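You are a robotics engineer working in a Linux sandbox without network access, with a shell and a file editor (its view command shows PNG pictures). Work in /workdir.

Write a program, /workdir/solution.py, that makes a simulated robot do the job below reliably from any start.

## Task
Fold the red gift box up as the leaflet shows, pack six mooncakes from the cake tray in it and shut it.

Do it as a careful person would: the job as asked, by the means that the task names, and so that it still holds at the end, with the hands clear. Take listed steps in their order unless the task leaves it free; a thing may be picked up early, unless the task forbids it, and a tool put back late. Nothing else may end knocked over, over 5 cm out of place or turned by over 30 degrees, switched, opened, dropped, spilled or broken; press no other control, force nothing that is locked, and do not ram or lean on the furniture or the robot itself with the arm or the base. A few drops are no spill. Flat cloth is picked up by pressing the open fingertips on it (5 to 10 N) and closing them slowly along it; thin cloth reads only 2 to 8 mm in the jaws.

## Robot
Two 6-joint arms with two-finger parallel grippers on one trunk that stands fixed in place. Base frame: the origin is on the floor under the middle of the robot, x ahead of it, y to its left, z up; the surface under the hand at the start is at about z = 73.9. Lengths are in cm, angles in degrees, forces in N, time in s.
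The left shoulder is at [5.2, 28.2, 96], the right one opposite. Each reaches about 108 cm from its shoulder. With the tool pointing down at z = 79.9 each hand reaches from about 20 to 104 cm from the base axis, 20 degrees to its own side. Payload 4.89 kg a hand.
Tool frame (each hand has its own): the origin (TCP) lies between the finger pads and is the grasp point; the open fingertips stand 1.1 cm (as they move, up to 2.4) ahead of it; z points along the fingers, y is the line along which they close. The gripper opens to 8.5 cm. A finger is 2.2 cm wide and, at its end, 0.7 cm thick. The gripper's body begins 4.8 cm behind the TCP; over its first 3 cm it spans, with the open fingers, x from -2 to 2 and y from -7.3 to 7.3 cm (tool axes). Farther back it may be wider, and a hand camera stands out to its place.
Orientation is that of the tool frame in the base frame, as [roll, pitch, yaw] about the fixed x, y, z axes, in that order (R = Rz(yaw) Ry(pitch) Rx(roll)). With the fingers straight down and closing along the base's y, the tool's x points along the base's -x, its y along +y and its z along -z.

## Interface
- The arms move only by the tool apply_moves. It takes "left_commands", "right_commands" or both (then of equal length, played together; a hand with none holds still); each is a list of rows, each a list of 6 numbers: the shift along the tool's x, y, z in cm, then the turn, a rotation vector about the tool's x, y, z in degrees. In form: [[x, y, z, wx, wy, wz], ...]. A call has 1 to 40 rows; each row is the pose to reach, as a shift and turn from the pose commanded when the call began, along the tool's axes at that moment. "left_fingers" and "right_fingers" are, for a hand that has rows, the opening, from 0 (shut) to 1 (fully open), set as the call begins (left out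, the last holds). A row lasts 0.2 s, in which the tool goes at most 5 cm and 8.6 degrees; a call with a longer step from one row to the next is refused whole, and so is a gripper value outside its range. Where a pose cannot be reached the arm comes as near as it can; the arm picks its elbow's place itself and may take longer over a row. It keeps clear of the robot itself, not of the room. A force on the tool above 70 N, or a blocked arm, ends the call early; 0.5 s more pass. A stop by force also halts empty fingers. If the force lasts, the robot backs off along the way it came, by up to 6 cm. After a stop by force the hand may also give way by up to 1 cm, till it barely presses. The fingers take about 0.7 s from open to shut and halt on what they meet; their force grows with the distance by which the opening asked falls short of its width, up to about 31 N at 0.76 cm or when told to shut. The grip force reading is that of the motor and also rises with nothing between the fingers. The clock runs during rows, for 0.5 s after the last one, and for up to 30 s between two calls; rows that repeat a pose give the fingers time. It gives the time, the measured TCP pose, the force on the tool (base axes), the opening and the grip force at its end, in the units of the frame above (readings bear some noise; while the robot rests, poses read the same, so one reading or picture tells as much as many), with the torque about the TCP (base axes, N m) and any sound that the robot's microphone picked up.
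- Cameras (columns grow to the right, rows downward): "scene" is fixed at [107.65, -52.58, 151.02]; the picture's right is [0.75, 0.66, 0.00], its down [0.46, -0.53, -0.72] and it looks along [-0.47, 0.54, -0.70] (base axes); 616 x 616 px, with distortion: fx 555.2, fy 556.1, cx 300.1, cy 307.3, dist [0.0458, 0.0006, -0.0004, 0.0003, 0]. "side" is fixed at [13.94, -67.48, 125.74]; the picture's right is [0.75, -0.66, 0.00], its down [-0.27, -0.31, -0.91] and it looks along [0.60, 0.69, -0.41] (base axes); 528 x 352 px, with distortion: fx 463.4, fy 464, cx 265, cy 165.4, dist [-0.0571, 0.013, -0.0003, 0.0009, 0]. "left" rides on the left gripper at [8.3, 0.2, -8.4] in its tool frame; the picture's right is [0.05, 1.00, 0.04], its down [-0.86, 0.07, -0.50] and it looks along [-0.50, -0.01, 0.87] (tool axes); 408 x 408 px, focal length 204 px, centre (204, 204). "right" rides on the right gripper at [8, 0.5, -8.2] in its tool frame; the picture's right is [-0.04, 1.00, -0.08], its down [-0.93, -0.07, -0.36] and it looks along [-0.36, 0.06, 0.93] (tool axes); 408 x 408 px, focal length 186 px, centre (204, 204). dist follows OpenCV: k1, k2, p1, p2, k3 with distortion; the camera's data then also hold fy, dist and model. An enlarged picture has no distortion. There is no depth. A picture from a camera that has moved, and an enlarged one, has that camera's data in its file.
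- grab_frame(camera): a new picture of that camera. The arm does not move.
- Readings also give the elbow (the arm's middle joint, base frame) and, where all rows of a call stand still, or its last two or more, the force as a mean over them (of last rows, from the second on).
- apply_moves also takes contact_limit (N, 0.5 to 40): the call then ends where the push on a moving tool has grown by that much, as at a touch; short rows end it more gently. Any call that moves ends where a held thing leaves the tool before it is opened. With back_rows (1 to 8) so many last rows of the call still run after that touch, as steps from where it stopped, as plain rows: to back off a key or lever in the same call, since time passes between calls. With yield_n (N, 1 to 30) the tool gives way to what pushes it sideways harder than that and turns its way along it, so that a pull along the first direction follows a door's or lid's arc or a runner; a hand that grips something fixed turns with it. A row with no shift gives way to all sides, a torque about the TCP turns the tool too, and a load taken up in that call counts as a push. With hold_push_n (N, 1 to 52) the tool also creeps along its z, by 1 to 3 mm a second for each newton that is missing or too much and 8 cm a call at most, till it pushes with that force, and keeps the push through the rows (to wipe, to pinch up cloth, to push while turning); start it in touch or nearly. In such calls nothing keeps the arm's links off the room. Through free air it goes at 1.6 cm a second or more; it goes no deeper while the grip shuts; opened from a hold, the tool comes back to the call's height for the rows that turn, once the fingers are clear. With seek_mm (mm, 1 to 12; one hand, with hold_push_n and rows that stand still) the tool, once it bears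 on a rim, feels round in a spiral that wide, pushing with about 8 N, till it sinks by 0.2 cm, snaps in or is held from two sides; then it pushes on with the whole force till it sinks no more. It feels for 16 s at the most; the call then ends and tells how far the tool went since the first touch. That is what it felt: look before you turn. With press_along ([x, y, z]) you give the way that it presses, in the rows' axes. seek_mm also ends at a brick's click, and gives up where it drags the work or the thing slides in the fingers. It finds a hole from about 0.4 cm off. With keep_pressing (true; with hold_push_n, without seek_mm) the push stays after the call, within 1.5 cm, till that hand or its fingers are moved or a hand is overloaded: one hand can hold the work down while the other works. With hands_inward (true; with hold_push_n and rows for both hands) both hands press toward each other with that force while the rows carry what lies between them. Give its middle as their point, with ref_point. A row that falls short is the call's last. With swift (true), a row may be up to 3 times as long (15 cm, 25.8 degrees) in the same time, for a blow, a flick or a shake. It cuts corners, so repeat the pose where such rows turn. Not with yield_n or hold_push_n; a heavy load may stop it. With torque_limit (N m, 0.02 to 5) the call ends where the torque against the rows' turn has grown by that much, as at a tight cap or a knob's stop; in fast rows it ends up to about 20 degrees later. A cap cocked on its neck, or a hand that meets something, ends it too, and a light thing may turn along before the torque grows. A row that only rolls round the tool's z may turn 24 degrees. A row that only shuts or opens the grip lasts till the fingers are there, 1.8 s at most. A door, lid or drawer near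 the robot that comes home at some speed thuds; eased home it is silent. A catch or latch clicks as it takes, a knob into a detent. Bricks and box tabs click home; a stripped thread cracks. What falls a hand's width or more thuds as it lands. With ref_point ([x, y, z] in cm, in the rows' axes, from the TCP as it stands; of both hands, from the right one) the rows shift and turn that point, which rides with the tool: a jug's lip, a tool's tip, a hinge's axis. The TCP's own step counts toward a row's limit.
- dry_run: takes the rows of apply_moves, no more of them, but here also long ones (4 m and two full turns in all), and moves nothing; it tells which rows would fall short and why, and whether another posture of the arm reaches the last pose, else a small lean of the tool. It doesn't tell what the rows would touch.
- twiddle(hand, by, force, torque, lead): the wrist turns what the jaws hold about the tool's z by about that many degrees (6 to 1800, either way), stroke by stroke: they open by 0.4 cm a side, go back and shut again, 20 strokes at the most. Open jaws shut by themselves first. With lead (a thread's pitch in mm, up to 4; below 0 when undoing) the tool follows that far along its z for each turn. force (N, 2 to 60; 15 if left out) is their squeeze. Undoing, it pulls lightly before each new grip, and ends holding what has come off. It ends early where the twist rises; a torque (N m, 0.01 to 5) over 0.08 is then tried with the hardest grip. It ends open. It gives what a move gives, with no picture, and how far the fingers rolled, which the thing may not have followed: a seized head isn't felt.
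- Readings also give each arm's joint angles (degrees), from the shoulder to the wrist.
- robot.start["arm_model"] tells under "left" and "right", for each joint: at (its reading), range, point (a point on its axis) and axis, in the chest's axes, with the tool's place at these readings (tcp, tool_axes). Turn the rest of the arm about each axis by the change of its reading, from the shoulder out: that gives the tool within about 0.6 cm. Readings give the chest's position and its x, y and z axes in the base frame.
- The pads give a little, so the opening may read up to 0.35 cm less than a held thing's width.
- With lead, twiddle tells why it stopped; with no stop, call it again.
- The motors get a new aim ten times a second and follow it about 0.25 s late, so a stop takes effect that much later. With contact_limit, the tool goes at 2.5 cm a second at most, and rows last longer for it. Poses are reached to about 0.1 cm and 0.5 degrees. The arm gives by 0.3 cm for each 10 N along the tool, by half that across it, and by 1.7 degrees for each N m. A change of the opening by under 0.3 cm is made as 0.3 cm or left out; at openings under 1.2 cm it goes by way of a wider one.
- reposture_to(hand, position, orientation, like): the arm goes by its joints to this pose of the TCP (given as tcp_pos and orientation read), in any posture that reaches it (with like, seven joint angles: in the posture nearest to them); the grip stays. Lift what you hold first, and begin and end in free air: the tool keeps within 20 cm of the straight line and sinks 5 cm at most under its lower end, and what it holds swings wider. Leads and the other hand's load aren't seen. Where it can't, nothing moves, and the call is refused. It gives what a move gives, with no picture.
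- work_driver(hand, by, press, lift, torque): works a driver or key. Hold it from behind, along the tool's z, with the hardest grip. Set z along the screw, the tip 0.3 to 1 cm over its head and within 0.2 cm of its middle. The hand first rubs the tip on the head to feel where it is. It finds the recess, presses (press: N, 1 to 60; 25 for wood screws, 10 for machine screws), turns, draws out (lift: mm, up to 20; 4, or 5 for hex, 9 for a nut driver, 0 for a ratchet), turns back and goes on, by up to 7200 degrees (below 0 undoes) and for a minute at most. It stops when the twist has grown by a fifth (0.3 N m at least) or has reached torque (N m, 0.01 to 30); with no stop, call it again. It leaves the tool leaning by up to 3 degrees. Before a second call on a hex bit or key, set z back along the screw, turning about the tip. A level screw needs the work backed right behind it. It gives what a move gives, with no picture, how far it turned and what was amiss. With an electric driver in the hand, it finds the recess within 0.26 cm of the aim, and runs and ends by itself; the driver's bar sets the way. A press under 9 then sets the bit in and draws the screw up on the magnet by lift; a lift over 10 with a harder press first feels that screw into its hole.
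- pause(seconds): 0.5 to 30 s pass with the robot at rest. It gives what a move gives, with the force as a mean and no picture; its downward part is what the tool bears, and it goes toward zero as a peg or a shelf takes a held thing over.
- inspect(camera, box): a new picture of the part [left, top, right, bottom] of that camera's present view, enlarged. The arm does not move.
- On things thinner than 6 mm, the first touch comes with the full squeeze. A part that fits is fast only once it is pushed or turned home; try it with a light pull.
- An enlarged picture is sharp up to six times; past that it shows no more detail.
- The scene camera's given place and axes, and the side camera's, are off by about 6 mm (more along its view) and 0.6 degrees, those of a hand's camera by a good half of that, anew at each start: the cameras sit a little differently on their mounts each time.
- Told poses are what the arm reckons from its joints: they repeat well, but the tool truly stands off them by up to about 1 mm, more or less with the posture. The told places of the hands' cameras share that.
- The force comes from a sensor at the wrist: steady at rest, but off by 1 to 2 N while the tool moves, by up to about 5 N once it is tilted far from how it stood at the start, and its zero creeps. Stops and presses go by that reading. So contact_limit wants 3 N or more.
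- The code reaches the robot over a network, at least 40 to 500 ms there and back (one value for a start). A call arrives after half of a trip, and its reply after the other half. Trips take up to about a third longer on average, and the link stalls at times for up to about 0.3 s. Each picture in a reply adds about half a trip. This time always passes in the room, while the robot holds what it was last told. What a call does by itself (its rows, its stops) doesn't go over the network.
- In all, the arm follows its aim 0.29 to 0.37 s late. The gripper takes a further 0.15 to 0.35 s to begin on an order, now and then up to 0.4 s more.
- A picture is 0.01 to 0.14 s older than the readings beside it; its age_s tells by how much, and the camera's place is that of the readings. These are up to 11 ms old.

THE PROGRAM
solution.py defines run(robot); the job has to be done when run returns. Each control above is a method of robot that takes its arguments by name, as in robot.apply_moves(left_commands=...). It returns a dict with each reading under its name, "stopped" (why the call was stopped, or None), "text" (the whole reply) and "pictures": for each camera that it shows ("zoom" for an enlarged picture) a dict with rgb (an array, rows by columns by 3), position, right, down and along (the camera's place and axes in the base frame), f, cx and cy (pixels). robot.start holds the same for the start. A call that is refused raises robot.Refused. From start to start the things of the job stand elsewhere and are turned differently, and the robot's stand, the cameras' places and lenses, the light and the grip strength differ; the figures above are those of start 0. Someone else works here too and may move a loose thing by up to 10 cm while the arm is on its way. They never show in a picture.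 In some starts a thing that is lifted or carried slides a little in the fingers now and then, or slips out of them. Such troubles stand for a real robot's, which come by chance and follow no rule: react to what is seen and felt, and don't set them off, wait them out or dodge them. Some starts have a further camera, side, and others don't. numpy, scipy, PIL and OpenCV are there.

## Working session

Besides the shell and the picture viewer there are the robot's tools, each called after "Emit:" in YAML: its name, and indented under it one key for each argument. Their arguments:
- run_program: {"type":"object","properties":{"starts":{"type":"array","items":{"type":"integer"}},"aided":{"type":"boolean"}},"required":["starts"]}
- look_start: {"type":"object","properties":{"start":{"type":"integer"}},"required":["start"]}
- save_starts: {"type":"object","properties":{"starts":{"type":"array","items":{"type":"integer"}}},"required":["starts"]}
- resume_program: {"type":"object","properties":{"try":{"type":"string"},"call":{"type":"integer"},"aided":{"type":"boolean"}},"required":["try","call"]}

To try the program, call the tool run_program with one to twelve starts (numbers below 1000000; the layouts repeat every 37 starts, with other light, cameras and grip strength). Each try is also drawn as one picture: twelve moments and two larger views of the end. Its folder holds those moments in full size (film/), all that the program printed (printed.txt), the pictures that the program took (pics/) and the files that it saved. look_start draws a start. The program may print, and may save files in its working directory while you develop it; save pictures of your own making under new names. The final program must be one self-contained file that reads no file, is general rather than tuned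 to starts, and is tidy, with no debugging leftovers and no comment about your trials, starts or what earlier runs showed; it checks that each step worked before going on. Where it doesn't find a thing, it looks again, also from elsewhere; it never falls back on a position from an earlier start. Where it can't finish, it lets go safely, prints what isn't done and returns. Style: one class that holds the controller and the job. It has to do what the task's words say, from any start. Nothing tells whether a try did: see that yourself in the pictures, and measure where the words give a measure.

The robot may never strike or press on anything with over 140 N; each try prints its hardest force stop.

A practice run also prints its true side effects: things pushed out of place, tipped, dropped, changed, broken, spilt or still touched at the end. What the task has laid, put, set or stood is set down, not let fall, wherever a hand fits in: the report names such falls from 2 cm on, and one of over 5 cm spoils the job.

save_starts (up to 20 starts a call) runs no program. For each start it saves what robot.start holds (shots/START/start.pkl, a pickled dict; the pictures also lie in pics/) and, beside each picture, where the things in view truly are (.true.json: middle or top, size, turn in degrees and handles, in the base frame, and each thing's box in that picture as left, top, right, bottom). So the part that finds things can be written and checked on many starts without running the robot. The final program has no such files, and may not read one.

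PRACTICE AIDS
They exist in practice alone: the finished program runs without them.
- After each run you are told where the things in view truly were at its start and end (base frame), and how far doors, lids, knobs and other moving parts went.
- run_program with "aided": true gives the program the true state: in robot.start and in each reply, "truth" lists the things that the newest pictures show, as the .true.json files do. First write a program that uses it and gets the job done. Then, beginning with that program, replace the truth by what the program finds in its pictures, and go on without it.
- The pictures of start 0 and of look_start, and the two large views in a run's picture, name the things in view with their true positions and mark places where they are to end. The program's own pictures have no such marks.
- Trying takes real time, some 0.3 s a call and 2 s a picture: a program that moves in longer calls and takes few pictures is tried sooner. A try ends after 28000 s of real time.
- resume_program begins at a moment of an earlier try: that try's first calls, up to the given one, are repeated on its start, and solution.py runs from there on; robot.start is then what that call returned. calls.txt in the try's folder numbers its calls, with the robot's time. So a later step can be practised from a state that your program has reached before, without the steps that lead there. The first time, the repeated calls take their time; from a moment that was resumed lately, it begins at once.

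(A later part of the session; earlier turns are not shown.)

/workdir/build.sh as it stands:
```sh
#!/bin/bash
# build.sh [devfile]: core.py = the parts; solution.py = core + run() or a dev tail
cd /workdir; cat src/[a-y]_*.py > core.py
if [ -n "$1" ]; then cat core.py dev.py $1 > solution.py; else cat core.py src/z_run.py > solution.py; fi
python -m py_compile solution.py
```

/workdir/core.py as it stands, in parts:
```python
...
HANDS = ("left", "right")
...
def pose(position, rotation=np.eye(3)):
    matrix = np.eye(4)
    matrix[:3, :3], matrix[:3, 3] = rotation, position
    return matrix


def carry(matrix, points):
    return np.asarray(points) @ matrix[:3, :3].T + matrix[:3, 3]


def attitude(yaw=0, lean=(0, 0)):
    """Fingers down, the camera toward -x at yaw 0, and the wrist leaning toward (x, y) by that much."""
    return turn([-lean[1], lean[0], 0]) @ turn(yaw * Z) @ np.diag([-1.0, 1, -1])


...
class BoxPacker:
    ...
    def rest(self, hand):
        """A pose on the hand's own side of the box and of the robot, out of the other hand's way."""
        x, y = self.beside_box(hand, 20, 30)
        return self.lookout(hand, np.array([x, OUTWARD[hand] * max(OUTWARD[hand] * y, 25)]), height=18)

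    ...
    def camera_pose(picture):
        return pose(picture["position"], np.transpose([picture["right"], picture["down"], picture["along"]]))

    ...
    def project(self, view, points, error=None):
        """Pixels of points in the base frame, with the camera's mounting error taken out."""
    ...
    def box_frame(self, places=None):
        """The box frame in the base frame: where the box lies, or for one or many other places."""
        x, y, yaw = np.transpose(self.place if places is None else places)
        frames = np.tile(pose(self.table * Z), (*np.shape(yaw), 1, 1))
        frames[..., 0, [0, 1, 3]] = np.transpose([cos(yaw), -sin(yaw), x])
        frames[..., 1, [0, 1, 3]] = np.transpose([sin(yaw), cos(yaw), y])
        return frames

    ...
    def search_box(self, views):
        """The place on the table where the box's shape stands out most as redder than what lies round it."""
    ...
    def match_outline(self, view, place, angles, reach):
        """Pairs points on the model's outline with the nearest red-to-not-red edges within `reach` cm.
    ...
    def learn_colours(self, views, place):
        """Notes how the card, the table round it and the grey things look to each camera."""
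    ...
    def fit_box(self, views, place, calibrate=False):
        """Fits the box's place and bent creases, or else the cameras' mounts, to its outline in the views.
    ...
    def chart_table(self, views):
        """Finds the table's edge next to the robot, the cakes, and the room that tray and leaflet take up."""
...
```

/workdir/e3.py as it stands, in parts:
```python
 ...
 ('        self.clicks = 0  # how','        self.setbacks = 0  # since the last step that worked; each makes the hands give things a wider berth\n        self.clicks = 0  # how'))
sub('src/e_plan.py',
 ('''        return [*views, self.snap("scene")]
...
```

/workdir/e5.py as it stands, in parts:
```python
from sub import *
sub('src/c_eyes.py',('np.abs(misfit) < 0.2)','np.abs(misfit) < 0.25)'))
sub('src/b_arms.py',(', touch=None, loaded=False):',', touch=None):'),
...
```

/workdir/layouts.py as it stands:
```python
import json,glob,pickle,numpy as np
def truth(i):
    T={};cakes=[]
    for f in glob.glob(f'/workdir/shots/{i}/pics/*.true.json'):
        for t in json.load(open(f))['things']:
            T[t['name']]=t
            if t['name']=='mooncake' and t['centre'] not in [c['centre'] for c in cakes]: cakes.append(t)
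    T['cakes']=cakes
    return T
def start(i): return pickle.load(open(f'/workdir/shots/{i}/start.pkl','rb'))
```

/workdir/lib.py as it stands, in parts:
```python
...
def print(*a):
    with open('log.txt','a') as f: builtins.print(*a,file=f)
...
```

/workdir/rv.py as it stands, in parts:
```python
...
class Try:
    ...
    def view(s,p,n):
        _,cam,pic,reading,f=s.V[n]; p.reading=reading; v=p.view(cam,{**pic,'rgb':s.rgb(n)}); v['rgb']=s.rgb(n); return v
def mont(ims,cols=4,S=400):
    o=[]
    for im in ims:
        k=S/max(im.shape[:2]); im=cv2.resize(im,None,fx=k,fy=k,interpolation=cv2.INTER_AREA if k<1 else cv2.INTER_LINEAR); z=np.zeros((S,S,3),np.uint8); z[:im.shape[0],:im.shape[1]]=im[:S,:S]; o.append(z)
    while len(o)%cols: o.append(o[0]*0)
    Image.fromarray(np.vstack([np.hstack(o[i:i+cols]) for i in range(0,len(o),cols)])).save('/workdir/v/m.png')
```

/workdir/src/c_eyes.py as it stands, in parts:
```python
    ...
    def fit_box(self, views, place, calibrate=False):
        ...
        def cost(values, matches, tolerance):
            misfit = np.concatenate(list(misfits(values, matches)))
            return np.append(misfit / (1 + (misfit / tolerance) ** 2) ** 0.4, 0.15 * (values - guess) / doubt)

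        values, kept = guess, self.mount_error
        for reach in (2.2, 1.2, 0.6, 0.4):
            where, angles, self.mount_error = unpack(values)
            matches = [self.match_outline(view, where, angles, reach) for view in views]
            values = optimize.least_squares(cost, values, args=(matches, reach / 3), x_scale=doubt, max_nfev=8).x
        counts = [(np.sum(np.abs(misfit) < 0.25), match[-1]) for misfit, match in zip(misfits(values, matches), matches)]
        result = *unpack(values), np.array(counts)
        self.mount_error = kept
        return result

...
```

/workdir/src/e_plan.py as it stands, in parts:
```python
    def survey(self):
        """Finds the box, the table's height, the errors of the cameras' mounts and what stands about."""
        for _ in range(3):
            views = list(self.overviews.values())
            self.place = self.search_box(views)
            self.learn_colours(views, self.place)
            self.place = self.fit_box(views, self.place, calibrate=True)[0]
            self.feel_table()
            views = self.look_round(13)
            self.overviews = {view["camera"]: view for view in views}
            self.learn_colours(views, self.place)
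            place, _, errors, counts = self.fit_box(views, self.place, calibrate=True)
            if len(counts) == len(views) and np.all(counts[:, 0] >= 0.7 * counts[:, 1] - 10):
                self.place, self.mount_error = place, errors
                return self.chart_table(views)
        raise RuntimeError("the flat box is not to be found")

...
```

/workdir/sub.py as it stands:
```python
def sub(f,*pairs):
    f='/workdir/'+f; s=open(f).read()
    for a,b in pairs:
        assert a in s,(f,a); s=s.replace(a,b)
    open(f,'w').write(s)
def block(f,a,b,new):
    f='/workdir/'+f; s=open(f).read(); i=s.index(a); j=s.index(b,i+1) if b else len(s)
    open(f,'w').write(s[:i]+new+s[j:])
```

```bash
cd /workdir && cat > t39.py <<'E'
from rv import *
import json, layouts
rgb=lambda f:np.array(Image.open(f).convert('RGB'))
class R: pass
def pic(f): return {**json.load(open(f[:-4]+'.json')),'rgb':rgb(f)}
def reading(tcps,w):
    r={}
    for h,t in tcps.items():
        r[h+'_tcp_pos']=t[:3,3]; r[h+'_orientation']=Rotation.from_matrix(t[:3,:3]).as_euler('xyz',degrees=True); r[h+'_gripper_width']=w
    return r
def load(d,cls=BoxPacker):
    fs=sorted(glob.glob(d+'/pics/*.png'),key=lambda f:int(os.path.basename(f).split('_')[0]))
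    cam=lambda f:os.path.basename(f)[:-4].split('_')[1]
    P0={cam(f):pic(f) for f in fs if os.path.basename(f).startswith('000')}
    fs=[f for f in fs if not os.path.basename(f).startswith('000')][:8]; P=[pic(f) for f in fs]
    t0={h:pose(np.array(P0[h]['position'])-attitude(0)@[8.2,0.3,-8.3],attitude(0)) for h in HANDS}
    r=R(); r.start={**reading(t0,8.5),'pictures':P0}; p=cls(r); views=[]
    for i,(f,q) in enumerate(zip(fs,P)):
        k=min(i//2,2)*2
        t={h:p.camera_pose(P[k+j])@np.linalg.inv(p.lens[h]) for j,h in enumerate(HANDS)}
        if i==2:
            p.table=(t['left'][2,3]+t['right'][2,3])/2-26
            v=list(p.overviews.values()); p.place=p.search_box(v); p.learn_colours(v,p.place); p.place=p.fit_box(v,p.place,True)[0]
        if i==7: t={h:p.rest(h) for h in HANDS}
        p.reading=reading(t,0); w=p.view(cam(f),q); w['rgb']=q['rgb']; views.append(w)
    p.learn_colours(views,p.place)
    return p,views
if __name__=='__main__':
  for d in sorted(glob.glob('/workdir/runs/05[2458]_*')):
    n=int(d.split('start')[1]); p,views=load(d)
    place,_,err,c=p.fit_box(views,p.place,True)
    e=''
    if n%37<20:
        b=layouts.truth(n%37).get('red gift box')
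        if b: e=place-[*b['centre'][:2],b['yaw']]
    print(n,n%37,' '.join(f'{a}/{b}' for a,b in c),'margin',int((c[:,0]-0.7*c[:,1]+10).min()),'sum',round(c[:,0].sum()/c[:,1].sum(),2),e,flush=True)
E
time python t39.py
```

```text
1008 9 90/91 81/81 112/112 113/118 162/163 124/129 198/199 144/146 margin 34 sum 0.99 [0.09 0.02 0.4 ]
1009 10 114/117 81/83 181/184 114/119 155/157 109/112 111/111 105/108 margin 32 sum 0.98 [ 0.15 -0.06 -0.32]
1011 12 80/81 67/68 135/135 97/97 163/164 79/79 160/160 177/182 margin 29 sum 0.99 [ 0.05 -0.1  -0.22]
1014 15 108/108 89/92 169/169 117/118 162/162 125/125 179/179 190/190 margin 34 sum 1.0 [ 0.04 -0.11 -0.43]
1020 21 110/110 65/66 141/150 105/114 155/158 99/110 184/192 186/196 margin 28 sum 0.95 
1023 24 89/89 51/52 129/129 54/55 160/161 83/83 204/206 204/206 margin 24 sum 0.99 
1028 29 107/108 61/65 155/155 136/142 157/157 104/104 52/52 209/209 margin 25 sum 0.99 
32 32 140/140 52/52 194/194 149/150 154/154 91/91 84/88 185/187 margin 25 sum 0.99 
33 33 135/135 89/89 185/186 136/136 155/155 141/141 119/119 147/147 margin 36 sum 1.0 
34 34 110/110 56/56 122/122 139/139 158/158 104/104 96/97 163/165 margin 26 sum 1.0 
35 35 100/100 55/56 116/116 135/137 157/157 97/97 41/41 168/176 margin 22 sum 0.99 
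36 36 133/133 60/60 154/154 134/135 155/155 103/103 187/188 65/65 margin 28 sum 1.0 
1000 1 106/106 60/64 139/139 135/151 154/155 126/130 186/195 138/141 margin 25 sum 0.97 [-0.02 -0.07  0.01]
1002 3 157/157 68/72 177/177 137/137 151/152 112/112 79/79 109/109 margin 27 sum 0.99 [ 0.17 -0.09 -0.15]
1003 4 100/100 73/74 128/128 123/123 159/159 120/121 204/206 204/206 margin 31 sum 0.99 [ 0.05 -0.11  0.16]
1005 6 85/85 58/58 137/138 113/114 161/162 93/93 128/128 212/212 margin 27 sum 1.0 [ 0.06 -0.02 -0.41]
1006 7 94/96 76/77 115/116 127/129 154/156 110/110 164/164 194/194 margin 32 sum 0.99 [ 0.03 -0.07 -0.6 ]
1010 11 89/89 59/64 123/124 123/123 159/159 108/108 92/93 197/198 margin 24 sum 0.99 [0.03 0.02 0.65]
1012 13 115/117 84/85 177/177 120/120 160/161 106/106 186/190 114/114 margin 34 sum 0.99 [ 0.09 -0.02  0.  ]
1013 14 108/108 69/71 139/139 140/144 150/156 126/126 209/209 46/46 margin 23 sum 0.99 [-0.07  0.   -0.37]
1015 16 125/126 78/78 170/171 132/133 158/158 135/137 60/69 196/208 margin 21 sum 0.98 [ 0.11  0.03 -0.5 ]
1016 17 136/136 78/82 145/145 138/141 157/158 140/144 173/173 120/120 margin 30 sum 0.99 [ 0.04 -0.01 -0.39]
1034 35 100/102 71/71 119/119 135/135 153/154 116/118 49/49 170/170 margin 24 sum 0.99 
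999 0 104/105 54/54 120/120 132/133 159/159 105/105 206/206 206/206 margin 26 sum 1.0 [ 0.07  0.06 -0.27]
1001 2 145/145 63/63 165/165 136/138 151/152 121/121 160/161 206/206 margin 28 sum 1.0 [0.08 0.08 0.49]
1004 5 134/136 56/56 212/212 148/150 140/154 99/99 186/186 153/154 margin 26 sum 0.98 [ 0.03 -0.01  0.42]
1007 8 108/109 62/66 151/151 147/150 149/155 125/128 192/192 63/63 margin 25 sum 0.98 [ 0.15 -0.07 -0.08]
1017 18 96/96 78/78 119/119 132/136 157/157 134/134 103/118 139/147 margin 30 sum 0.97 [ 0.02 -0.04  0.62]
1018 19 108/112 65/66 132/132 134/137 156/156 107/107 15/15 207/209 margin 14 sum 0.99 [ 0.   -0.    0.04]
1019 20 110/112 50/51 113/114 133/135 157/157 102/102 13/13 174/174 margin 13 sum 0.99 
1021 22 107/108 59/59 126/126 137/137 154/155 114/115 189/189 100/100 margin 27 sum 1.0 
1022 23 107/108 72/72 133/135 123/125 163/163 125/127 145/145 132/132 margin 31 sum 0.99 
1024 25 110/110 59/60 117/117 141/141 154/155 95/95 198/212 198/212 margin 27 sum 0.97 
1027 28 103/103 77/77 125/127 126/127 160/160 134/137 47/47 159/159 margin 24 sum 0.99 
1029 30 106/108 77/78 124/124 124/124 158/159 111/111 127/127 115/115 margin 32 sum 1.0 
1030 31 128/128 56/56 200/200 147/150 153/154 103/103 129/129 137/137 margin 26 sum 1.0 
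1027 28 102/102 78/78 130/131 127/127 160/160 134/137 47/47 159/159 margin 24 sum 1.0 
1038 2 117/117 54/57 144/144 137/137 156/157 112/117 111/111 54/55 margin 24 sum 0.99 [0.04 0.09 0.59]
1041 5 69/69 72/72 171/171 147/150 146/160 126/126 140/142 170/171 margin 30 sum 0.98 [-0.02  0.01  0.28]
1057 21 103/103 60/60 135/140 105/113 155/158 81/91 114/114 186/195 margin 27 sum 0.96 
1060 24 104/105 35/36 158/158 47/50 159/160 59/59 206/206 206/206 margin 19 sum 0.99 
1062 26 121/122 67/67 161/161 141/142 160/160 110/110 198/198 70/70 margin 30 sum 1.0 
1063 27 98/98 75/75 112/112 127/128 160/160 116/116 185/185 158/158 margin 32 sum 1.0 
1064 28 97/97 71/74 115/116 117/120 157/157 105/105 57/57 169/169 margin 27 sum 0.99 
1065 29 114/115 55/59 172/172 133/141 157/159 102/102 123/123 206/209 margin 23 sum 0.98 
1066 30 130/132 74/74 152/152 126/127 159/159 123/123 197/197 164/164 margin 32 sum 1.0 
1068 32 125/125 64/69 163/163 149/151 154/154 84/137 104/107 154/159 margin -1 sum 0.94 
1069 33 107/108 81/82 125/125 131/131 147/148 120/120 159/159 189/190 margin 33 sum 1.0 
real	0m59.499s
user	1m36.676s
sys	0m0.232s
```

```bash
cd /workdir && cat > t40.py <<'E'
from t39 import *
class V(BoxPacker):
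    def fit2(self, views, place, reaches, tol, armdoubt=None):
        cameras = sorted({view["camera"] for view in views})
        guess = np.concatenate([place, np.zeros(6 * len(cameras)), np.zeros(4)])
        doubt = np.concatenate([[2, 2, 6], *([[0.6] * 6] * len(cameras)), [armdoubt or 1e-4]*4])
        def unpack(values):
            return values[:3], self.mount_error | dict(zip(cameras, values[3:-4].reshape(-1, 6))), {'left':np.append(values[-4:-2],0),'right':np.append(values[-2:],0),'scene':np.zeros(3)}
        def misfits(values, matches):
            where, errors, off = unpack(values)
            for view, (owner, flat, edges, normals, scale, _) in zip(views, matches):
                points = carry(self.box_frame(where+off[view['camera']]),flat)
                yield np.sum((self.project(view, points, errors[view["camera"]]) - edges) * normals, 1) * scale
        def cost(values, matches, tolerance):
            misfit = np.concatenate(list(misfits(values, matches)))
            return np.append(misfit / (1 + (misfit / tolerance) ** 2) ** 0.4, 0.15 * (values - guess) / doubt)
        values, kept = guess, self.mount_error
        for reach in reaches:
            where, self.mount_error, off = unpack(values)
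            matches = [self.match_outline(view, where+off[view['camera']], self.angles, reach) for view in views]
            values = optimize.least_squares(cost, values, args=(matches, max(tol,reach / 3)), x_scale=doubt, max_nfev=8).x
        ms=list(misfits(values, matches))
        counts = [(np.sum(np.abs(misfit) < 0.25), match[-1]) for misfit, match in zip(ms, matches)]
        self.mount_error = kept
        return *unpack(values), np.array(counts), np.array([np.sqrt(np.mean(m**2)) for m in ms])
for d in ('058_start1068','052_start32','052_start1020','054_start1000'):
    p,views=load('/workdir/runs/'+d,V); print(d)
    for tol,ad in ((0,None),(0.25,None),(0.4,None),(0.7,None),(0,0.15),(0,0.05)):
        place,err,off,c,rms=p.fit2(views,p.place,(2.2,1.2,.6,.4),tol,ad)
        print(tol,ad,place,' '.join(f'{a}/{b}' for a,b in c),rms,off['left'][:2],off['right'][:2],err['right'],err['left'])
E
python t40.py
```

```text
058_start1068
0 None [84.76 19.98 35.35] 125/125 64/69 163/163 149/151 154/154 84/137 104/107 154/159 [0.06 0.15 0.05 0.07 0.05 0.24 0.09 0.08] [-0. -0.] [0. 0.] [-0.08  0.14 -0.87  0.33  0.29  0.28] [-0.32 -0.79  0.98 -0.56 -0.12 -0.37]
0.25 None [84.75 20.03 35.3 ] 125/125 66/70 162/162 147/150 154/154 115/136 104/106 154/158 [0.06 0.1  0.06 0.1  0.08 0.17 0.07 0.07] [-0. -0.] [0. 0.] [-0.16  0.06 -0.74  0.15  0.22  0.37] [-0.31 -0.73  0.99 -0.53 -0.15 -0.33]
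0.4 None [84.74 20.05 35.26] 125/126 65/69 161/161 145/150 153/153 126/135 104/107 155/159 [0.07 0.08 0.07 0.11 0.09 0.14 0.08 0.07] [-0. -0.] [0. 0.] [-0.17  0.03 -0.65  0.06  0.15  0.4 ] [-0.31 -0.69  1.   -0.5  -0.16 -0.29]
0.7 None [84.73 20.06 35.24] 125/126 69/69 161/161 145/152 151/154 130/137 104/107 156/159 [0.07 0.07 0.08 0.13 0.1  0.13 0.08 0.07] [-0. -0.] [0. 0.] [-0.17  0.03 -0.62  0.04  0.12  0.39] [-0.3  -0.67  1.   -0.49 -0.17 -0.27]
0 0.15 [84.71 20.09 35.23] 125/125 70/70 163/163 150/151 154/154 135/135 104/107 154/159 [0.05 0.06 0.05 0.06 0.05 0.05 0.09 0.08] [ 0.02 -0.16] [0.01 0.19] [-0.23  0.16 -0.71  0.11  0.18  0.25] [-0.31 -0.8   0.98 -0.56 -0.12 -0.24]
0 0.05 [84.73 20.1  35.24] 125/125 70/70 163/163 151/152 154/154 135/135 104/107 154/159 [0.06 0.07 0.05 0.06 0.05 0.06 0.09 0.08] [ 0.   -0.15] [0.   0.15] [-0.22  0.15 -0.72  0.12  0.18  0.27] [-0.31 -0.79  0.98 -0.56 -0.12 -0.25]
052_start32
0 None [84.72 20.13 35.37] 140/140 52/52 194/194 149/150 154/154 91/91 84/88 185/187 [0.06 0.04 0.06 0.06 0.07 0.06 0.09 0.07] [-0. -0.] [0. 0.] [ 0.27  0.   -0.22 -0.13 -0.19  0.  ] [ 0.2  -0.33 -0.27 -0.32  0.23 -0.33]
0.25 None [84.72 20.13 35.36] 140/140 52/52 194/194 149/150 154/154 91/91 86/88 185/187 [0.06 0.04 0.06 0.06 0.07 0.06 0.08 0.07] [-0. -0.] [0. 0.] [ 0.26 -0.01 -0.23 -0.14 -0.18  0.  ] [ 0.2  -0.32 -0.27 -0.3   0.23 -0.32]
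0.4 None [84.72 20.13 35.35] 140/140 52/52 194/194 149/150 154/154 91/91 88/89 187/188 [0.06 0.04 0.06 0.06 0.07 0.06 0.08 0.07] [-0. -0.] [0. 0.] [ 0.26 -0.01 -0.23 -0.15 -0.17  0.  ] [ 0.2  -0.31 -0.27 -0.29  0.23 -0.32]
0.7 None [84.72 20.12 35.35] 139/139 52/52 195/195 149/150 154/154 90/90 88/89 188/188 [0.06 0.04 0.06 0.06 0.07 0.06 0.07 0.07] [-0. -0.] [0. 0.] [ 0.25 -0.02 -0.23 -0.15 -0.16  0.  ] [ 0.2  -0.31 -0.27 -0.29  0.22 -0.32]
0 0.15 [84.7  20.11 35.11] 139/139 52/52 194/194 149/150 154/154 91/91 84/88 185/187 [0.06 0.03 0.06 0.05 0.06 0.04 0.08 0.07] [-0.06 -0.06] [0.06 0.06] [ 0.28  0.06 -0.18 -0.14 -0.26  0.17] [ 0.19 -0.32 -0.28 -0.33  0.26 -0.05]
0 0.05 [84.7  20.14 35.27] 139/139 52/52 194/194 149/150 154/154 91/91 84/88 185/187 [0.06 0.03 0.06 0.05 0.06 0.04 0.09 0.07] [-0.01 -0.05] [0.02 0.05] [ 0.28  0.04 -0.18 -0.14 -0.26  0.02] [ 0.19 -0.34 -0.28 -0.33  0.26 -0.21]
052_start1020
0 None [ 77.87   7.05 -11.78] 110/110 65/66 141/150 105/114 155/158 99/110 184/192 186/196 [0.06 0.09 0.06 0.09 0.07 0.1  0.05 0.07] [ 0. -0.] [-0.  0.] [-0.19  0.7   0.46  0.16  0.21  0.15] [-0.01 -0.19  0.55  0.01  0.51  0.28]
0.25 None [ 77.87   7.05 -11.76] 110/110 65/66 142/150 105/114 156/158 99/110 185/193 187/197 [0.05 0.09 0.06 0.09 0.07 0.1  0.05 0.07] [ 0. -0.] [-0.  0.] [-0.19  0.71  0.47  0.17  0.22  0.15] [-0.   -0.2   0.57  0.01  0.49  0.25]
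0.4 None [ 77.87   7.06 -11.75] 110/110 65/66 142/150 105/114 156/158 99/110 185/192 187/197 [0.05 0.09 0.06 0.09 0.07 0.1  0.05 0.07] [ 0. -0.] [-0.  0.] [-0.2   0.7   0.47  0.17  0.23  0.14] [ 0.   -0.2   0.57  0.    0.49  0.23]
0.7 None [ 77.87   7.06 -11.74] 111/111 65/66 141/149 105/114 156/158 99/110 185/192 187/196 [0.05 0.09 0.06 0.09 0.07 0.1  0.05 0.07] [ 0. -0.] [-0.  0.] [-0.21  0.69  0.47  0.17  0.23  0.13] [ 0.   -0.2   0.58  0.    0.48  0.21]
0 0.15 [ 77.86   7.06 -11.67] 110/110 65/66 140/149 106/115 155/158 98/108 184/192 186/196 [0.06 0.09 0.06 0.08 0.06 0.09 0.05 0.07] [ 0.03 -0.04] [-0.03  0.07] [-0.17  0.73  0.45  0.21  0.2   0.02] [-0.01 -0.22  0.57  0.01  0.48  0.2 ]
0 0.05 [ 77.86   7.06 -11.75] 110/110 65/66 141/150 105/114 154/157 98/108 184/192 186/196 [0.06 0.09 0.06 0.08 0.07 0.09 0.05 0.07] [ 0.01 -0.04] [-0.01  0.04] [-0.18  0.73  0.45  0.2   0.2   0.1 ] [-0.01 -0.2   0.57  0.01  0.49  0.27]
054_start1000
0 None [63.88 12.03 30.01] 106/106 60/64 139/139 135/151 154/155 126/130 186/195 138/141 [0.06 0.09 0.05 0.14 0.06 0.09 0.08 0.07] [ 0. -0.] [-0.  0.] [ 0.59 -0.   -1.08 -0.44  0.25  0.24] [ 0.21 -0.08  0.62 -0.16  0.01  0.53]
0.25 None [63.85 12.02 29.92] 106/106 61/64 139/139 140/151 154/155 126/130 186/195 139/141 [0.05 0.08 0.05 0.12 0.06 0.09 0.08 0.06] [ 0. -0.] [-0.  0.] [ 0.64  0.05 -1.06 -0.36  0.17  0.27] [ 0.21 -0.06  0.63 -0.14  0.01  0.62]
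0.4 None [63.84 12.02 29.86] 106/106 63/64 139/139 145/151 153/154 127/128 186/195 139/141 [0.05 0.07 0.05 0.11 0.06 0.1  0.08 0.06] [ 0. -0.] [-0.  0.] [ 0.68  0.09 -1.06 -0.29  0.11  0.27] [ 0.21 -0.04  0.63 -0.13  0.    0.68]
0.7 None [63.83 12.02 29.84] 106/106 65/65 139/140 148/151 153/154 129/129 187/195 139/141 [0.05 0.07 0.05 0.11 0.06 0.1  0.08 0.06] [ 0. -0.] [-0.  0.] [ 0.69  0.1  -1.05 -0.27  0.08  0.27] [ 0.21 -0.03  0.64 -0.13  0.    0.71]
0 0.15 [63.86 12.07 30.12] 106/106 63/64 139/139 136/152 154/155 128/129 186/195 138/141 [0.05 0.07 0.05 0.14 0.06 0.08 0.08 0.07] [ 0.05 -0.04] [-0.04  0.  ] [ 0.59 -0.06 -1.03 -0.52  0.24  0.08] [ 0.21 -0.11  0.62 -0.16  0.01  0.43]
0 0.05 [63.87 12.04 30.01] 106/106 62/65 139/139 136/151 154/155 127/129 186/195 138/141 [0.05 0.08 0.05 0.14 0.06 0.09 0.08 0.07] [ 0.01 -0.02] [-0.01  0.01] [ 0.59 -0.04 -1.04 -0.51  0.23  0.19] [ 0.21 -0.09  0.62 -0.16  0.01  0.53]
```

```bash
cd /workdir && python - <<'E'
from sub import sub
sub('src/c_eyes.py',
("""            values = optimize.least_squares(cost, values, args=(matches, reach / 3), x_scale=doubt, max_nfev=8).x
""","""            tolerance = 0.7 if calibrate else reach / 3  # a wide one shares out what the two arms' readings differ by
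            values = optimize.least_squares(cost, values, args=(matches, tolerance), x_scale=doubt, max_nfev=8).x
"""))
sub('src/e_plan.py',
('''        """Finds the box, the table's height, the errors of the cameras' mounts and what stands about."""
        for _ in range(3):
''','''        """Finds the box, the table's height, the errors of the cameras' mounts and what stands about.

        The box may be moved between two views, so each has to agree, unless it is found twice in one place.
        """
        earlier = np.inf
        for _ in range(4):
'''),
('''            if len(counts) == len(views) and np.all(counts[:, 0] >= 0.7 * counts[:, 1] - 10):
                self.place, self.mount_error = place, errors
                return self.chart_table(views)
''','''            agreeing, in_sight = counts.sum(0) if np.linalg.norm(place - earlier) < 0.5 else counts.T
            if len(counts) == len(views) and np.all(agreeing >= 0.7 * in_sight - 10):
                self.place, self.mount_error = place, errors
                return self.chart_table(views)
            earlier = place
'''))
E
./build.sh && python t39.py | awk '{print $1,$2,$11,$12,$13,$14,$15,$16,$17,$18,$19}' | column -c 200; awk '$2>=481 && $2<=545' runs/059_start1068/moves.txt | sed 's/l\[.*r\[/r[/' | grep -v "grip_cake.*/0.0$" | cut -c1-120
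```

```text
 m 482 travel r[ 10.2 -36.2 9.6] F[0. 0. 1.] w5.88/0.0
 m 484 pick_cake r[ 10.3 -36. 4.1] F[0. 0. 1.] w5.88/0.1
 m 486 travel r[ 7.8 -33.6 17.6] F[-0. 0. 0.] w8.53/0.1
 m 488 travel r[ 7.8 -33.6 17.6] F[0. 0. 1.] w8.53/0.1
 m 491 travel r[ 9.5 -30. 9.6] F[0. 0. 0.] w5.92/0.1
 m 493 pick_cake r[ 9.6 -29.9 4.1] F[0. 0. 0.] w5.92/0.1
 m 495 pick_cake r[ 9.8 -29.9 1.2] F[0. 0. 1.] w5.92/0.0
 m 497 grip_cake r[ 9.8 -29.9 1.2] F[ 0. -0. 1.] w5.44/0.1
 m 499 grip_cake r[ 9.8 -29.9 1.2] F[ 0. -0. 1.] w5.44/0.1
 m 500 grip_cake r[ 9.8 -29.9 1.2] F[ 0. -0. 1.] w5.03/0.1
 m 501 grip_cake r[ 9.8 -29.9 1.2] F[ 0. -0. 1.] w5.44/0.1
 m 503 grip_cake r[ 9.8 -29.9 1.2] F[ 0. -0. 1.] w5.44/0.1
 m 504 grip_cake r[ 9.8 -29.9 1.2] F[ 0. -0. 1.] w4.93/0.1
 m 505 grip_cake r[ 9.8 -29.9 1.2] F[ 0. -0. 1.] w5.3/0.1
 m 508 grip_cake r[ 9.8 -29.9 1.2] F[ 0. -0. 1.] w4.93/0.1
 m 509 grip_cake r[ 9.8 -29.9 1.2] F[ 0. -0. 1.] w5.3/0.1
 m 510 grip_cake r[ 9.8 -29.9 1.2] F[0. 0. 1.] w4.83/0.2
 m 511 grip_cake r[ 9.8 -29.9 1.2] F[ 0. -0. 1.] w5.24/0.3
 m 512 grip_cake r[ 9.8 -29.9 1.2] F[ 0. -0. 1.] w4.83/0.1
 m 513 grip_cake r[ 9.8 -29.9 1.2] F[ 0. -0. 1.] w5.24/0.2
 m 514 grip_cake r[ 9.8 -29.9 1.2] F[ 0. -0. 1.] w4.83/0.1
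 m 516 grip_cake r[ 9.8 -29.9 1.2] F[ 0. -0. 1.] w4.76/0.1
 m 517 grip_cake r[ 9.8 -29.9 1.2] F[ 0. -0. 1.] w5.17/0.1
 m 518 grip_cake r[ 9.8 -29.9 1.2] F[ 0. -0. 1.] w4.76/0.1
 m 519 grip_cake r[ 9.8 -29.9 1.2] F[ 0. -0. 1.] w5.17/0.1
 m 522 grip_cake r[ 9.8 -29.9 1.2] F[ 0. -0. 1.] w4.69/0.6
 m 523 grip_cake r[ 9.8 -29.9 1.2] F[ 0. -0. 1.] w5.07/0.2
 m 524 grip_cake r[ 9.8 -29.9 1.2] F[ 0. -0. 1.] w4.69/0.6
 m 526 grip_cake r[ 9.8 -29.9 1.2] F[ 0. -0. 1.] w4.62/1.3
 m 528 grip_cake r[ 9.8 -29.9 1.1] F[ 0. -0. 1.] w4.69/0.4
 m 529 grip_cake r[ 9.8 -29.9 1.1] F[ 0. -0. 1.] w4.96/0.1
 m 530 grip_cake r[ 9.8 -29.9 1.1] F[ 0. -0. 1.] w4.62/2.3
 m 531 lay_cake r[-5.3 2.9 7.5] F[ 0. -0. 1.] w4.56/0.0
 m 533 lay_cake r[-5.2 2.9 1. ] F[ 0. -0. 1.] w4.56/0.0
 m 534 lay_cake r[-5.2 2.9 1. ] F[ 0. -0. 1.] w5.44/0.1
 m 535 withdraw r[-5.2 2.8 8.7] F[-0. -0. 0.] w5.44/0.0
 m 536 travel r[ 0. -0.1 17.8] F[-0. -0. 1.] w8.53/0.0
 m 538 travel r[-0.1 -0. 17.6] F[ 0. -0. 0.] w8.53/0.0
 m 544 travel r[ 7.5 -35.3 17.5] F[ 0. -0. 1.] w8.53/0.0bash: column: command not found
```

```bash
cd /workdir && python - <<'E'
from rv import *
T=Try('059_start1068'); ks=[k for k in T.V if 480<k<556]; print([(k,T.V[k][1]) for k in ks])
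mont([T.rgb(k) for k in (483,485,487,492,494,545,550,552) if k in T.V],4,380)
E
```

```text
[(481, 'scene'), (483, 'right'), (485, 'right'), (487, 'right'), (489, 'right'), (490, 'scene'), (492, 'right'), (494, 'right'), (537, 'right'), (539, 'right'), (540, 'scene'), (541, 'left'), (542, 'right'), (543, 'scene'), (545, 'right'), (547, 'right'), (548, 'scene'), (550, 'right'), (552, 'right')]
```

View /workdir/v/m.png

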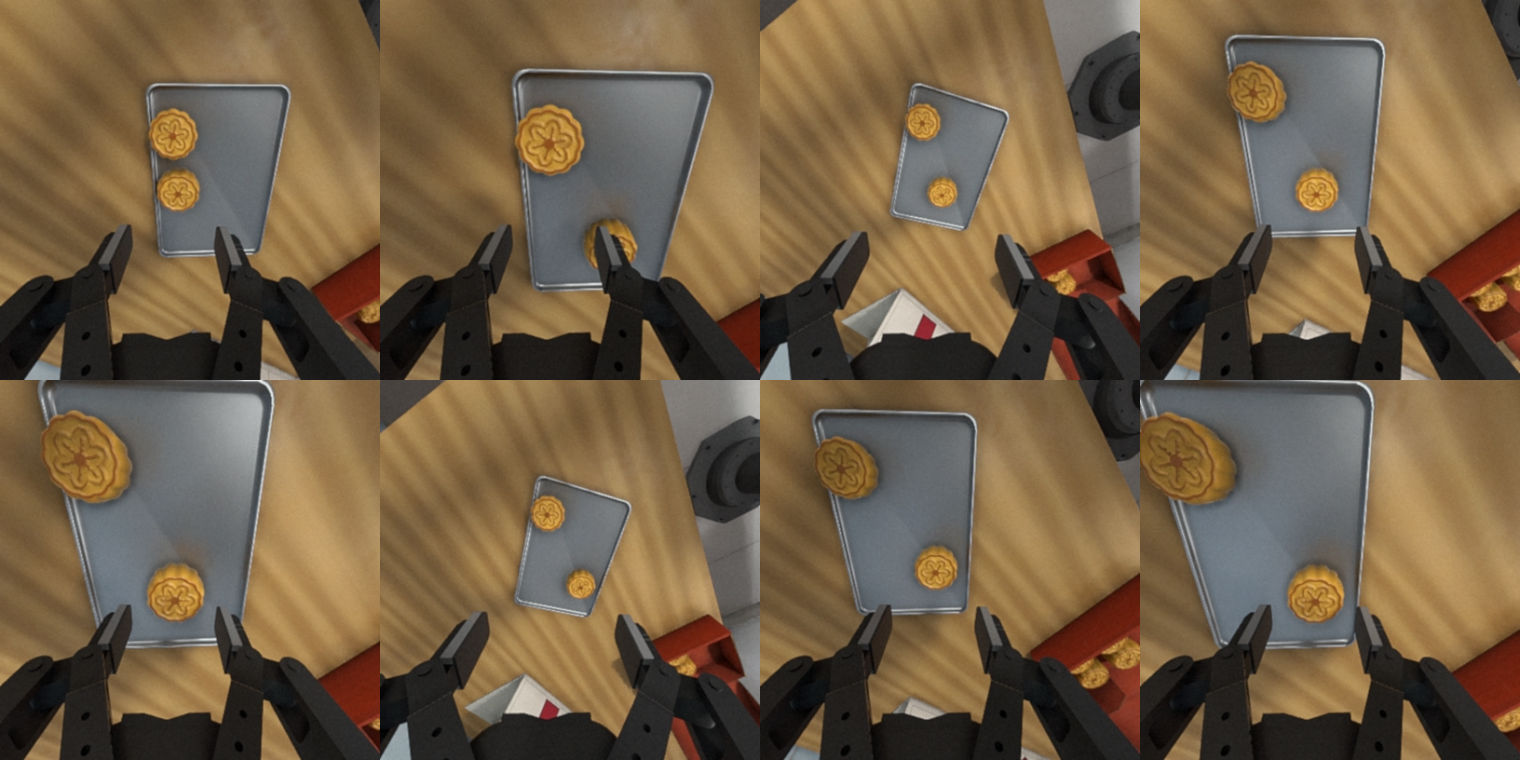

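```bash
cd /workdir && python t39.py | awk '{print $1,$12,$14,$15,$16,$17,$18,$19}' | paste - - -
```

```text
1008 34 0.99 [0.1 0.04 0.42]  	1009 33 0.98 [ 0.16 -0.05 -0.28] 	1011 29 0.99 [ 0.04 -0.1 -0.19] 
1014 35 1.0 [ 0.04 -0.1 -0.41] 	1020 28 0.96     	1023 24 0.99     
1028 25 0.99     	32 25 1.0     	33 36 1.0     
34 26 1.0     	35 22 0.99     	36 28 1.0     
1000 29 0.99 [-0.07 -0.08 -0.16]  	1002 30 1.0 [ 0.17 -0.1 -0.15] 	1003 32 1.0 [ 0.05 -0.11 0.18] 
1005 27 1.0 [ 0.05 -0.03 -0.41] 	1006 32 0.99 [ 0.03 -0.07 -0.58] 	1010 25 0.99 [0.04 0. 0.68]  
1012 34 1.0 [ 0.09 -0.01 0.04] 	1013 23 0.99 [-0.08 -0. -0.39]  	1015 25 0.99 [ 0.1 0.02 -0.55] 
1016 34 1.0 [ 0.02 -0.01 -0.44] 	1034 24 1.0     	999 26 1.0 [ 0.06 0.05 -0.28] 
1001 28 0.99 [0.08 0.07 0.45]  	1004 26 0.98 [0.02 0.01 0.41]  	1007 28 0.99 [ 0.12 -0.07 -0.15] 
1017 33 0.99 [ 0.02 -0.05 0.59] 	1018 14 0.99 [-0.01 -0.01 -0.02]  	1019 13 1.0     
1021 27 1.0     	1022 31 1.0     	1024 28 0.99     
1027 24 1.0     	1029 32 1.0     	1030 26 1.0     
1027 24 1.0     	1038 25 1.0 [0.02 0.09 0.49]  	1041 30 0.98 [-0.03 0.03 0.31]  
1057 27 0.96     	1060 19 0.99     	1062 30 1.0     
1063 32 1.0     	1064 27 0.99     	1065 27 0.99     
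1066 32 1.0     	1068 30 0.98     	1069 33 1.0     
```

```bash
cd /workdir && ./build.sh && timeout 550 python mock.py 19 | tail -5; cp solution.py final_v4.py; md5sum solution.py; awk 'length>130' solution.py | wc -l; diff final_v3.py solution.py
```

```text
19 216 474 3 | e575a6c19f32ae41ae566dd73259bf03  solution.py
0
665c665,666
<             values = optimize.least_squares(cost, values, args=(matches, reach / 3), x_scale=doubt, max_nfev=8).x
---
>             tolerance = 0.7 if calibrate else reach / 3  # a wide one shares out what the two arms' readings differ by
>             values = optimize.least_squares(cost, values, args=(matches, tolerance), x_scale=doubt, max_nfev=8).x
812,813c813,818
<         """Finds the box, the table's height, the errors of the cameras' mounts and what stands about."""
<         for _ in range(3):
---
>         """Finds the box, the table's height, the errors of the cameras' mounts and what stands about.
> 
>         The box may be moved between two views, so each has to agree, unless it is found twice in one place.
>         """
>         earlier = np.inf
>         for _ in range(4):
823c828,829
<             if len(counts) == len(views) and np.all(counts[:, 0] >= 0.7 * counts[:, 1] - 10):
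---
>             agreeing, in_sight = counts.sum(0) if np.linalg.norm(place - earlier) < 0.5 else counts.T
>             if len(counts) == len(views) and np.all(agreeing >= 0.7 * in_sight - 10):
825a832
>             earlier = place
```

Emit:
run_program:
  starts: [1068,20417,31882,47003,58291,63540,77126,84659,99314,123457,250871,604213]

```text
start 1068: the program ran to its end; ended at 1349 s after 837 calls; force stops 0; side effects: mc cake was dropped, not set down; mooncake was let fall 5 cm into its place; picture: runs/060_start1068/film.png
truly, at the start (base frame, cm): red gift box middle [84.7, 20.2, 74.5], turned 35.0 degrees; mooncake middle [87.9, -17.0, 76.1], turned -22.0 degrees; red gift box inside top [84.6, 20.3, 74.6], turned 35.0 degrees; mooncake middle [84.6, -31.5, 76.1], turned -179.0 degrees; mooncake middle [92.3, -21.7, 76.1], turned 20.0 degrees; mooncake middle [79.0, -27.5, 76.1], turned 8.0 degrees; mooncake middle [88.4, -26.8, 76.1], turned -15.0 degrees; mooncake middle [82.8, -23.1, 76.1], turned 78.0 degrees; red gift box left back ear middle [69.1, 21.1, 74.5], turned to 0.0 degrees (shut 90.0, open 0.0); red gift box left side middle [74.7, 13.2, 74.5], turned to -0.0 degrees (shut 90.0, open 0.0); red gift box left lid wing middle [64.2, 29.7, 74.5], turned to 0.0 degrees (shut 90.0, open 0.0); red gift box left front ear middle [80.4, 5.1, 74.5], turned to -0.0 degrees (shut 90.0, open 0.0); red gift box back wall middle [79.0, 28.2, 74.5], turned to -0.0 degrees (shut 90.0, open 0.0); red gift box lid middle [73.6, 35.9, 74.5], turned to -0.0 degrees (shut 90.0, open 0.0); cake tray middle [85.3, -24.0, 75.0], turned 138.0 degrees; red gift box front wall middle [90.3, 12.1, 74.5], turned to -0.0 degrees (shut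 90.0, open 0.0)
truly, at the end (base frame, cm): red gift box middle [75.0, 8.3, 74.5], turned 5.0 degrees; mooncake middle [80.6, 11.3, 75.9], turned -18.0 degrees; red gift box inside top [75.0, 8.4, 74.6], turned 5.0 degrees; mooncake middle [81.0, 5.9, 75.9], turned 38.0 degrees; mooncake middle [75.1, 8.7, 75.9], turned 32.0 degrees; mooncake middle [75.4, 4.9, 77.1], turned -3.0 degrees; mooncake middle [69.4, 10.6, 75.9], turned -11.0 degrees; mooncake middle [69.9, 5.0, 75.9], turned -175.0 degrees; red gift box right lid wing middle [82.8, 26.2, 82.2], turned to 91.0 degrees (shut 90.0, open 0.0); gift box leaflet middle [112.7, 18.2, 87.7], turned -82.0 degrees; red gift box right back ear middle [81.3, 15.6, 77.1], turned to 92.8 degrees (shut 90.0, open 0.0); red gift box right side middle [84.6, 9.1, 77.1], turned to 89.4 degrees (shut 90.0, open 0.0); red gift box lid middle [73.6, 26.1, 80.3], turned to -0.5 degrees (shut 90.0, open 0.0); red gift box right front ear middle [82.2, 1.9, 77.1], turned to 89.6 degrees (shut 90.0, open 0.0); red gift box lid flap middle [73.1, 32.6, 85.6], turned to 49.0 degrees (shut 90.0, open 0.0); red gift box back wall middle [74.2, 17.8, 75.8], turned to 28.7 degrees (shut 90.0, open 0.0)
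truly, parts that move: red gift box left back ear turns from 90 (shut) to 0 (open) degrees: 0 at the start, -39.2 to 172 on the way, 92.5 at the end; red gift box left side turns from 90 (shut) to 0 (open) degrees: -0 at the start, -0 to 154.6 on the way, 89.4 at the end; red gift box left lid wing turns from 90 (shut) to 0 (open) degrees: 0 at the start, 0 to 172 on the way, 90.5 at the end; red gift box left front ear turns from 90 (shut) to 0 (open) degrees: -0 at the start, -39.3 to 171.7 on the way, 89.6 at the end; red gift box back wall turns from 90 (shut) to 0 (open) degrees: -0 at the start, -0.3 to 29.7 on the way, 28.7 at the end; red gift box lid turns from 90 (shut) to 0 (open) degrees: -0 at the start, -0.5 to 8.9 on the way, -0.5 at the end; red gift box front wall turns from 90 (shut) to 0 (open) degrees: -0 at the start, -0 to 90.5 on the way, 89.5 at the end; red gift box right side turns from 90 (shut) to 0 (open) degrees: 0 at the start, 0 to 154 on the way, 89.4 at the end
Not done, as the work makes no headway. Still to fold: lid. Cakes still to pack: 1.

start 20417: the program ran to its end; ended at 870 s after 471 calls; force stops 0; side effects: none; picture: runs/060_start20417/film.png
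truly, at the start (base frame, cm): red gift box middle [80.0, 4.6, 74.2], turned -7.0 degrees; mooncake middle [91.7, -33.6, 75.9], turned -12.0 degrees; red gift box inside top [80.0, 4.7, 74.3], turned -7.0 degrees; mooncake middle [93.8, -23.9, 75.9], turned 124.0 degrees; mooncake middle [98.8, -28.3, 75.9], turned -124.0 degrees; mooncake middle [80.9, -31.0, 75.9], turned 57.0 degrees; mooncake middle [85.3, -36.3, 75.9], turned 12.0 degrees; mooncake middle [88.2, -25.7, 75.9], turned 135.0 degrees; red gift box left side middle [67.8, 6.1, 74.2], turned to -0.0 degrees (shut 90.0, open 0.0); red gift box left back ear middle [69.1, 15.8, 74.2], turned to 0.0 degrees (shut 90.0, open 0.0); red gift box left front ear middle [66.6, -3.7, 74.2], turned to -0.0 degrees (shut 90.0, open 0.0); red gift box back wall middle [81.2, 14.3, 74.2], turned to -0.0 degrees (shut 90.0, open 0.0); red gift box left lid wing middle [71.2, 25.5, 74.2], turned to 0.0 degrees (shut 90.0, open 0.0); red gift box front wall middle [78.7, -5.2, 74.2], turned to -0.0 degrees (shut 90.0, open 0.0); red gift box wall top middle [78.4, -8.0, 74.2], turned to -0.0 degrees (shut 90.0, open 0.0); red gift box lid middle [82.4, 23.7, 74.2], turned to 0.0 degrees (shut 90.0, open 0.0)
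truly, at the end (base frame, cm): red gift box middle [76.8, -5.0, 74.2], turned -10.0 degrees; mooncake middle [82.6, -3.1, 75.7], turned -119.0 degrees; red gift box inside top [76.8, -4.9, 74.3], turned -10.0 degrees; mooncake middle [82.0, -8.5, 75.7], turned 110.0 degrees; mooncake middle [77.4, -2.5, 75.7], turned 130.0 degrees; mooncake middle [76.6, -7.6, 75.7], turned 62.0 degrees; mooncake middle [71.9, -1.7, 75.7], turned -7.0 degrees; mooncake middle [71.1, -6.7, 75.7], turned 18.0 degrees; red gift box left back ear middle [71.2, 2.9, 76.8], turned to 92.0 degrees (shut 90.0, open 0.0); red gift box left front ear middle [69.0, -10.8, 76.8], turned to 89.6 degrees (shut 90.0, open 0.0); red gift box wall top middle [75.6, -11.9, 79.4], turned to 89.6 degrees (shut 90.0, open 0.0); red gift box front wall middle [75.6, -12.1, 76.8], turned to 89.5 degrees (shut 90.0, open 0.0); red gift box lid flap middle [75.7, -11.3, 77.6], turned to 89.1 degrees (shut 90.0, open 0.0); red gift box inner wall middle [75.7, -11.6, 76.8], turned to 89.6 degrees (shut 90.0, open 0.0); red gift box left lid wing middle [67.7, -3.3, 77.6], turned to 91.5 degrees (shut 90.0, open 0.0); red gift box left side middle [67.3, -3.4, 76.8], turned to 89.4 degrees (shut 90.0, open 0.0)
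truly, parts that move: red gift box left side turns from 90 (shut) to 0 (open) degrees: -0 at the start, -0 to 157.2 on the way, 89.4 at the end; red gift box left back ear turns from 90 (shut) to 0 (open) degrees: 0 at the start, -48.8 to 172 on the way, 92 at the end; red gift box left front ear turns from 90 (shut) to 0 (open) degrees: -0 at the start, -48.9 to 172 on the way, 89.6 at the end; red gift box back wall turns from 90 (shut) to 0 (open) degrees: -0 at the start, -0.1 to 90.5 on the way, 87.8 at the end; red gift box left lid wing turns from 90 (shut) to 0 (open) degrees: 0 at the start, 0 to 172 on the way, 91.5 at the end; red gift box front wall turns from 90 (shut) to 0 (open) degrees: -0 at the start, -0 to 90.5 on the way, 89.5 at the end; red gift box wall top turns from 90 (shut) to 0 (open) degrees: -0 at the start, -0 to 99.8 on the way, 89.6 at the end; red gift box lid turns from 90 (shut) to 0 (open) degrees: 0 at the start, -0.4 to 90.6 on the way, 90.6 at the end
The box is folded, packed with six mooncakes and shut.

start 31882: the program ran to its end; ended at 803 s after 473 calls; force stops 0; side effects: none; picture: runs/060_start31882/film.png
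truly, at the start (base frame, cm): red gift box middle [62.8, 25.2, 74.8], turned 17.0 degrees; mooncake middle [72.7, -14.1, 76.3], turned -62.0 degrees; red gift box inside top [62.8, 25.3, 74.9], turned 17.0 degrees; mooncake middle [68.6, -9.5, 76.3], turned 11.0 degrees; mooncake middle [79.1, -1.0, 76.3], turned -146.0 degrees; mooncake middle [82.9, -7.3, 76.3], turned 93.0 degrees; mooncake middle [72.6, -4.7, 76.3], turned -91.0 degrees; mooncake middle [77.1, -10.1, 76.3], turned 47.0 degrees; red gift box left side middle [51.2, 21.6, 74.8], turned to 0.0 degrees (shut 90.0, open 0.0); red gift box left back ear middle [48.3, 31.0, 74.8], turned to 0.0 degrees (shut 90.0, open 0.0); cake tray middle [75.8, -8.2, 75.2], turned -53.0 degrees; red gift box left front ear middle [54.1, 12.2, 74.8], turned to -0.0 degrees (shut 90.0, open 0.0); red gift box back wall middle [60.0, 34.6, 74.8], turned to -0.0 degrees (shut 90.0, open 0.0); red gift box front wall middle [65.7, 15.8, 74.8], turned to -0.0 degrees (shut 90.0, open 0.0); red gift box left lid wing middle [46.3, 40.7, 74.8], turned to 0.0 degrees (shut 90.0, open 0.0); red gift box wall top middle [66.6, 13.1, 74.8], turned to -0.0 degrees (shut 90.0, open 0.0)
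truly, at the end (base frame, cm): red gift box middle [60.5, 20.9, 74.8], turned 17.0 degrees; mooncake middle [65.0, 25.0, 76.1], turned -88.0 degrees; red gift box inside top [60.4, 21.0, 74.9], turned 17.0 degrees; mooncake middle [66.6, 19.9, 76.1], turned -144.0 degrees; mooncake middle [59.9, 23.3, 76.1], turned -1.0 degrees; mooncake middle [61.6, 18.1, 76.1], turned 68.0 degrees; mooncake middle [54.7, 21.6, 76.1], turned -61.0 degrees; mooncake middle [56.5, 16.7, 76.1], turned 126.0 degrees; red gift box left back ear middle [51.9, 25.4, 77.4], turned to 91.7 degrees (shut 90.0, open 0.0); red gift box back wall middle [58.3, 27.9, 77.4], turned to 87.8 degrees (shut 90.0, open 0.0); red gift box right back ear middle [65.0, 29.5, 77.4], turned to 91.8 degrees (shut 90.0, open 0.0); red gift box left lid wing middle [51.6, 18.3, 78.3], turned to 90.8 degrees (shut 90.0, open 0.0); red gift box lid middle [60.3, 21.4, 80.3], turned to 89.5 degrees (shut 90.0, open 0.0); red gift box left side middle [51.3, 18.0, 77.4], turned to 89.3 degrees (shut 90.0, open 0.0); red gift box right lid wing middle [69.3, 23.7, 78.3], turned to 90.9 degrees (shut 90.0, open 0.0); red gift box right side middle [69.7, 23.7, 77.4], turned to 89.5 degrees (shut 90.0, open 0.0)
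truly, parts that move: red gift box left side turns from 90 (shut) to 0 (open) degrees: 0 at the start, 0 to 157.7 on the way, 89.3 at the end; red gift box left back ear turns from 90 (shut) to 0 (open) degrees: 0 at the start, -51 to 169.7 on the way, 91.7 at the end; red gift box left front ear turns from 90 (shut) to 0 (open) degrees: -0 at the start, -51 to 170.8 on the way, 89.6 at the end; red gift box back wall turns from 90 (shut) to 0 (open) degrees: -0 at the start, -0.2 to 90.5 on the way, 87.8 at the end; red gift box front wall turns from 90 (shut) to 0 (open) degrees: -0 at the start, -0 to 90.5 on the way, 89.5 at the end; red gift box left lid wing turns from 90 (shut) to 0 (open) degrees: 0 at the start, 0 to 172 on the way, 90.8 at the end; red gift box wall top turns from 90 (shut) to 0 (open) degrees: -0 at the start, -0 to 102.2 on the way, 91.5 at the end; red gift box right side turns from 90 (shut) to 0 (open) degrees: 0 at the start, 0 to 155.9 on the way, 89.5 at the end
The box is folded, packed with six mooncakes and shut.

start 47003: the program ran to its end; ended at 829 s after 481 calls; force stops 0; side effects: none; picture: runs/060_start47003/film.png
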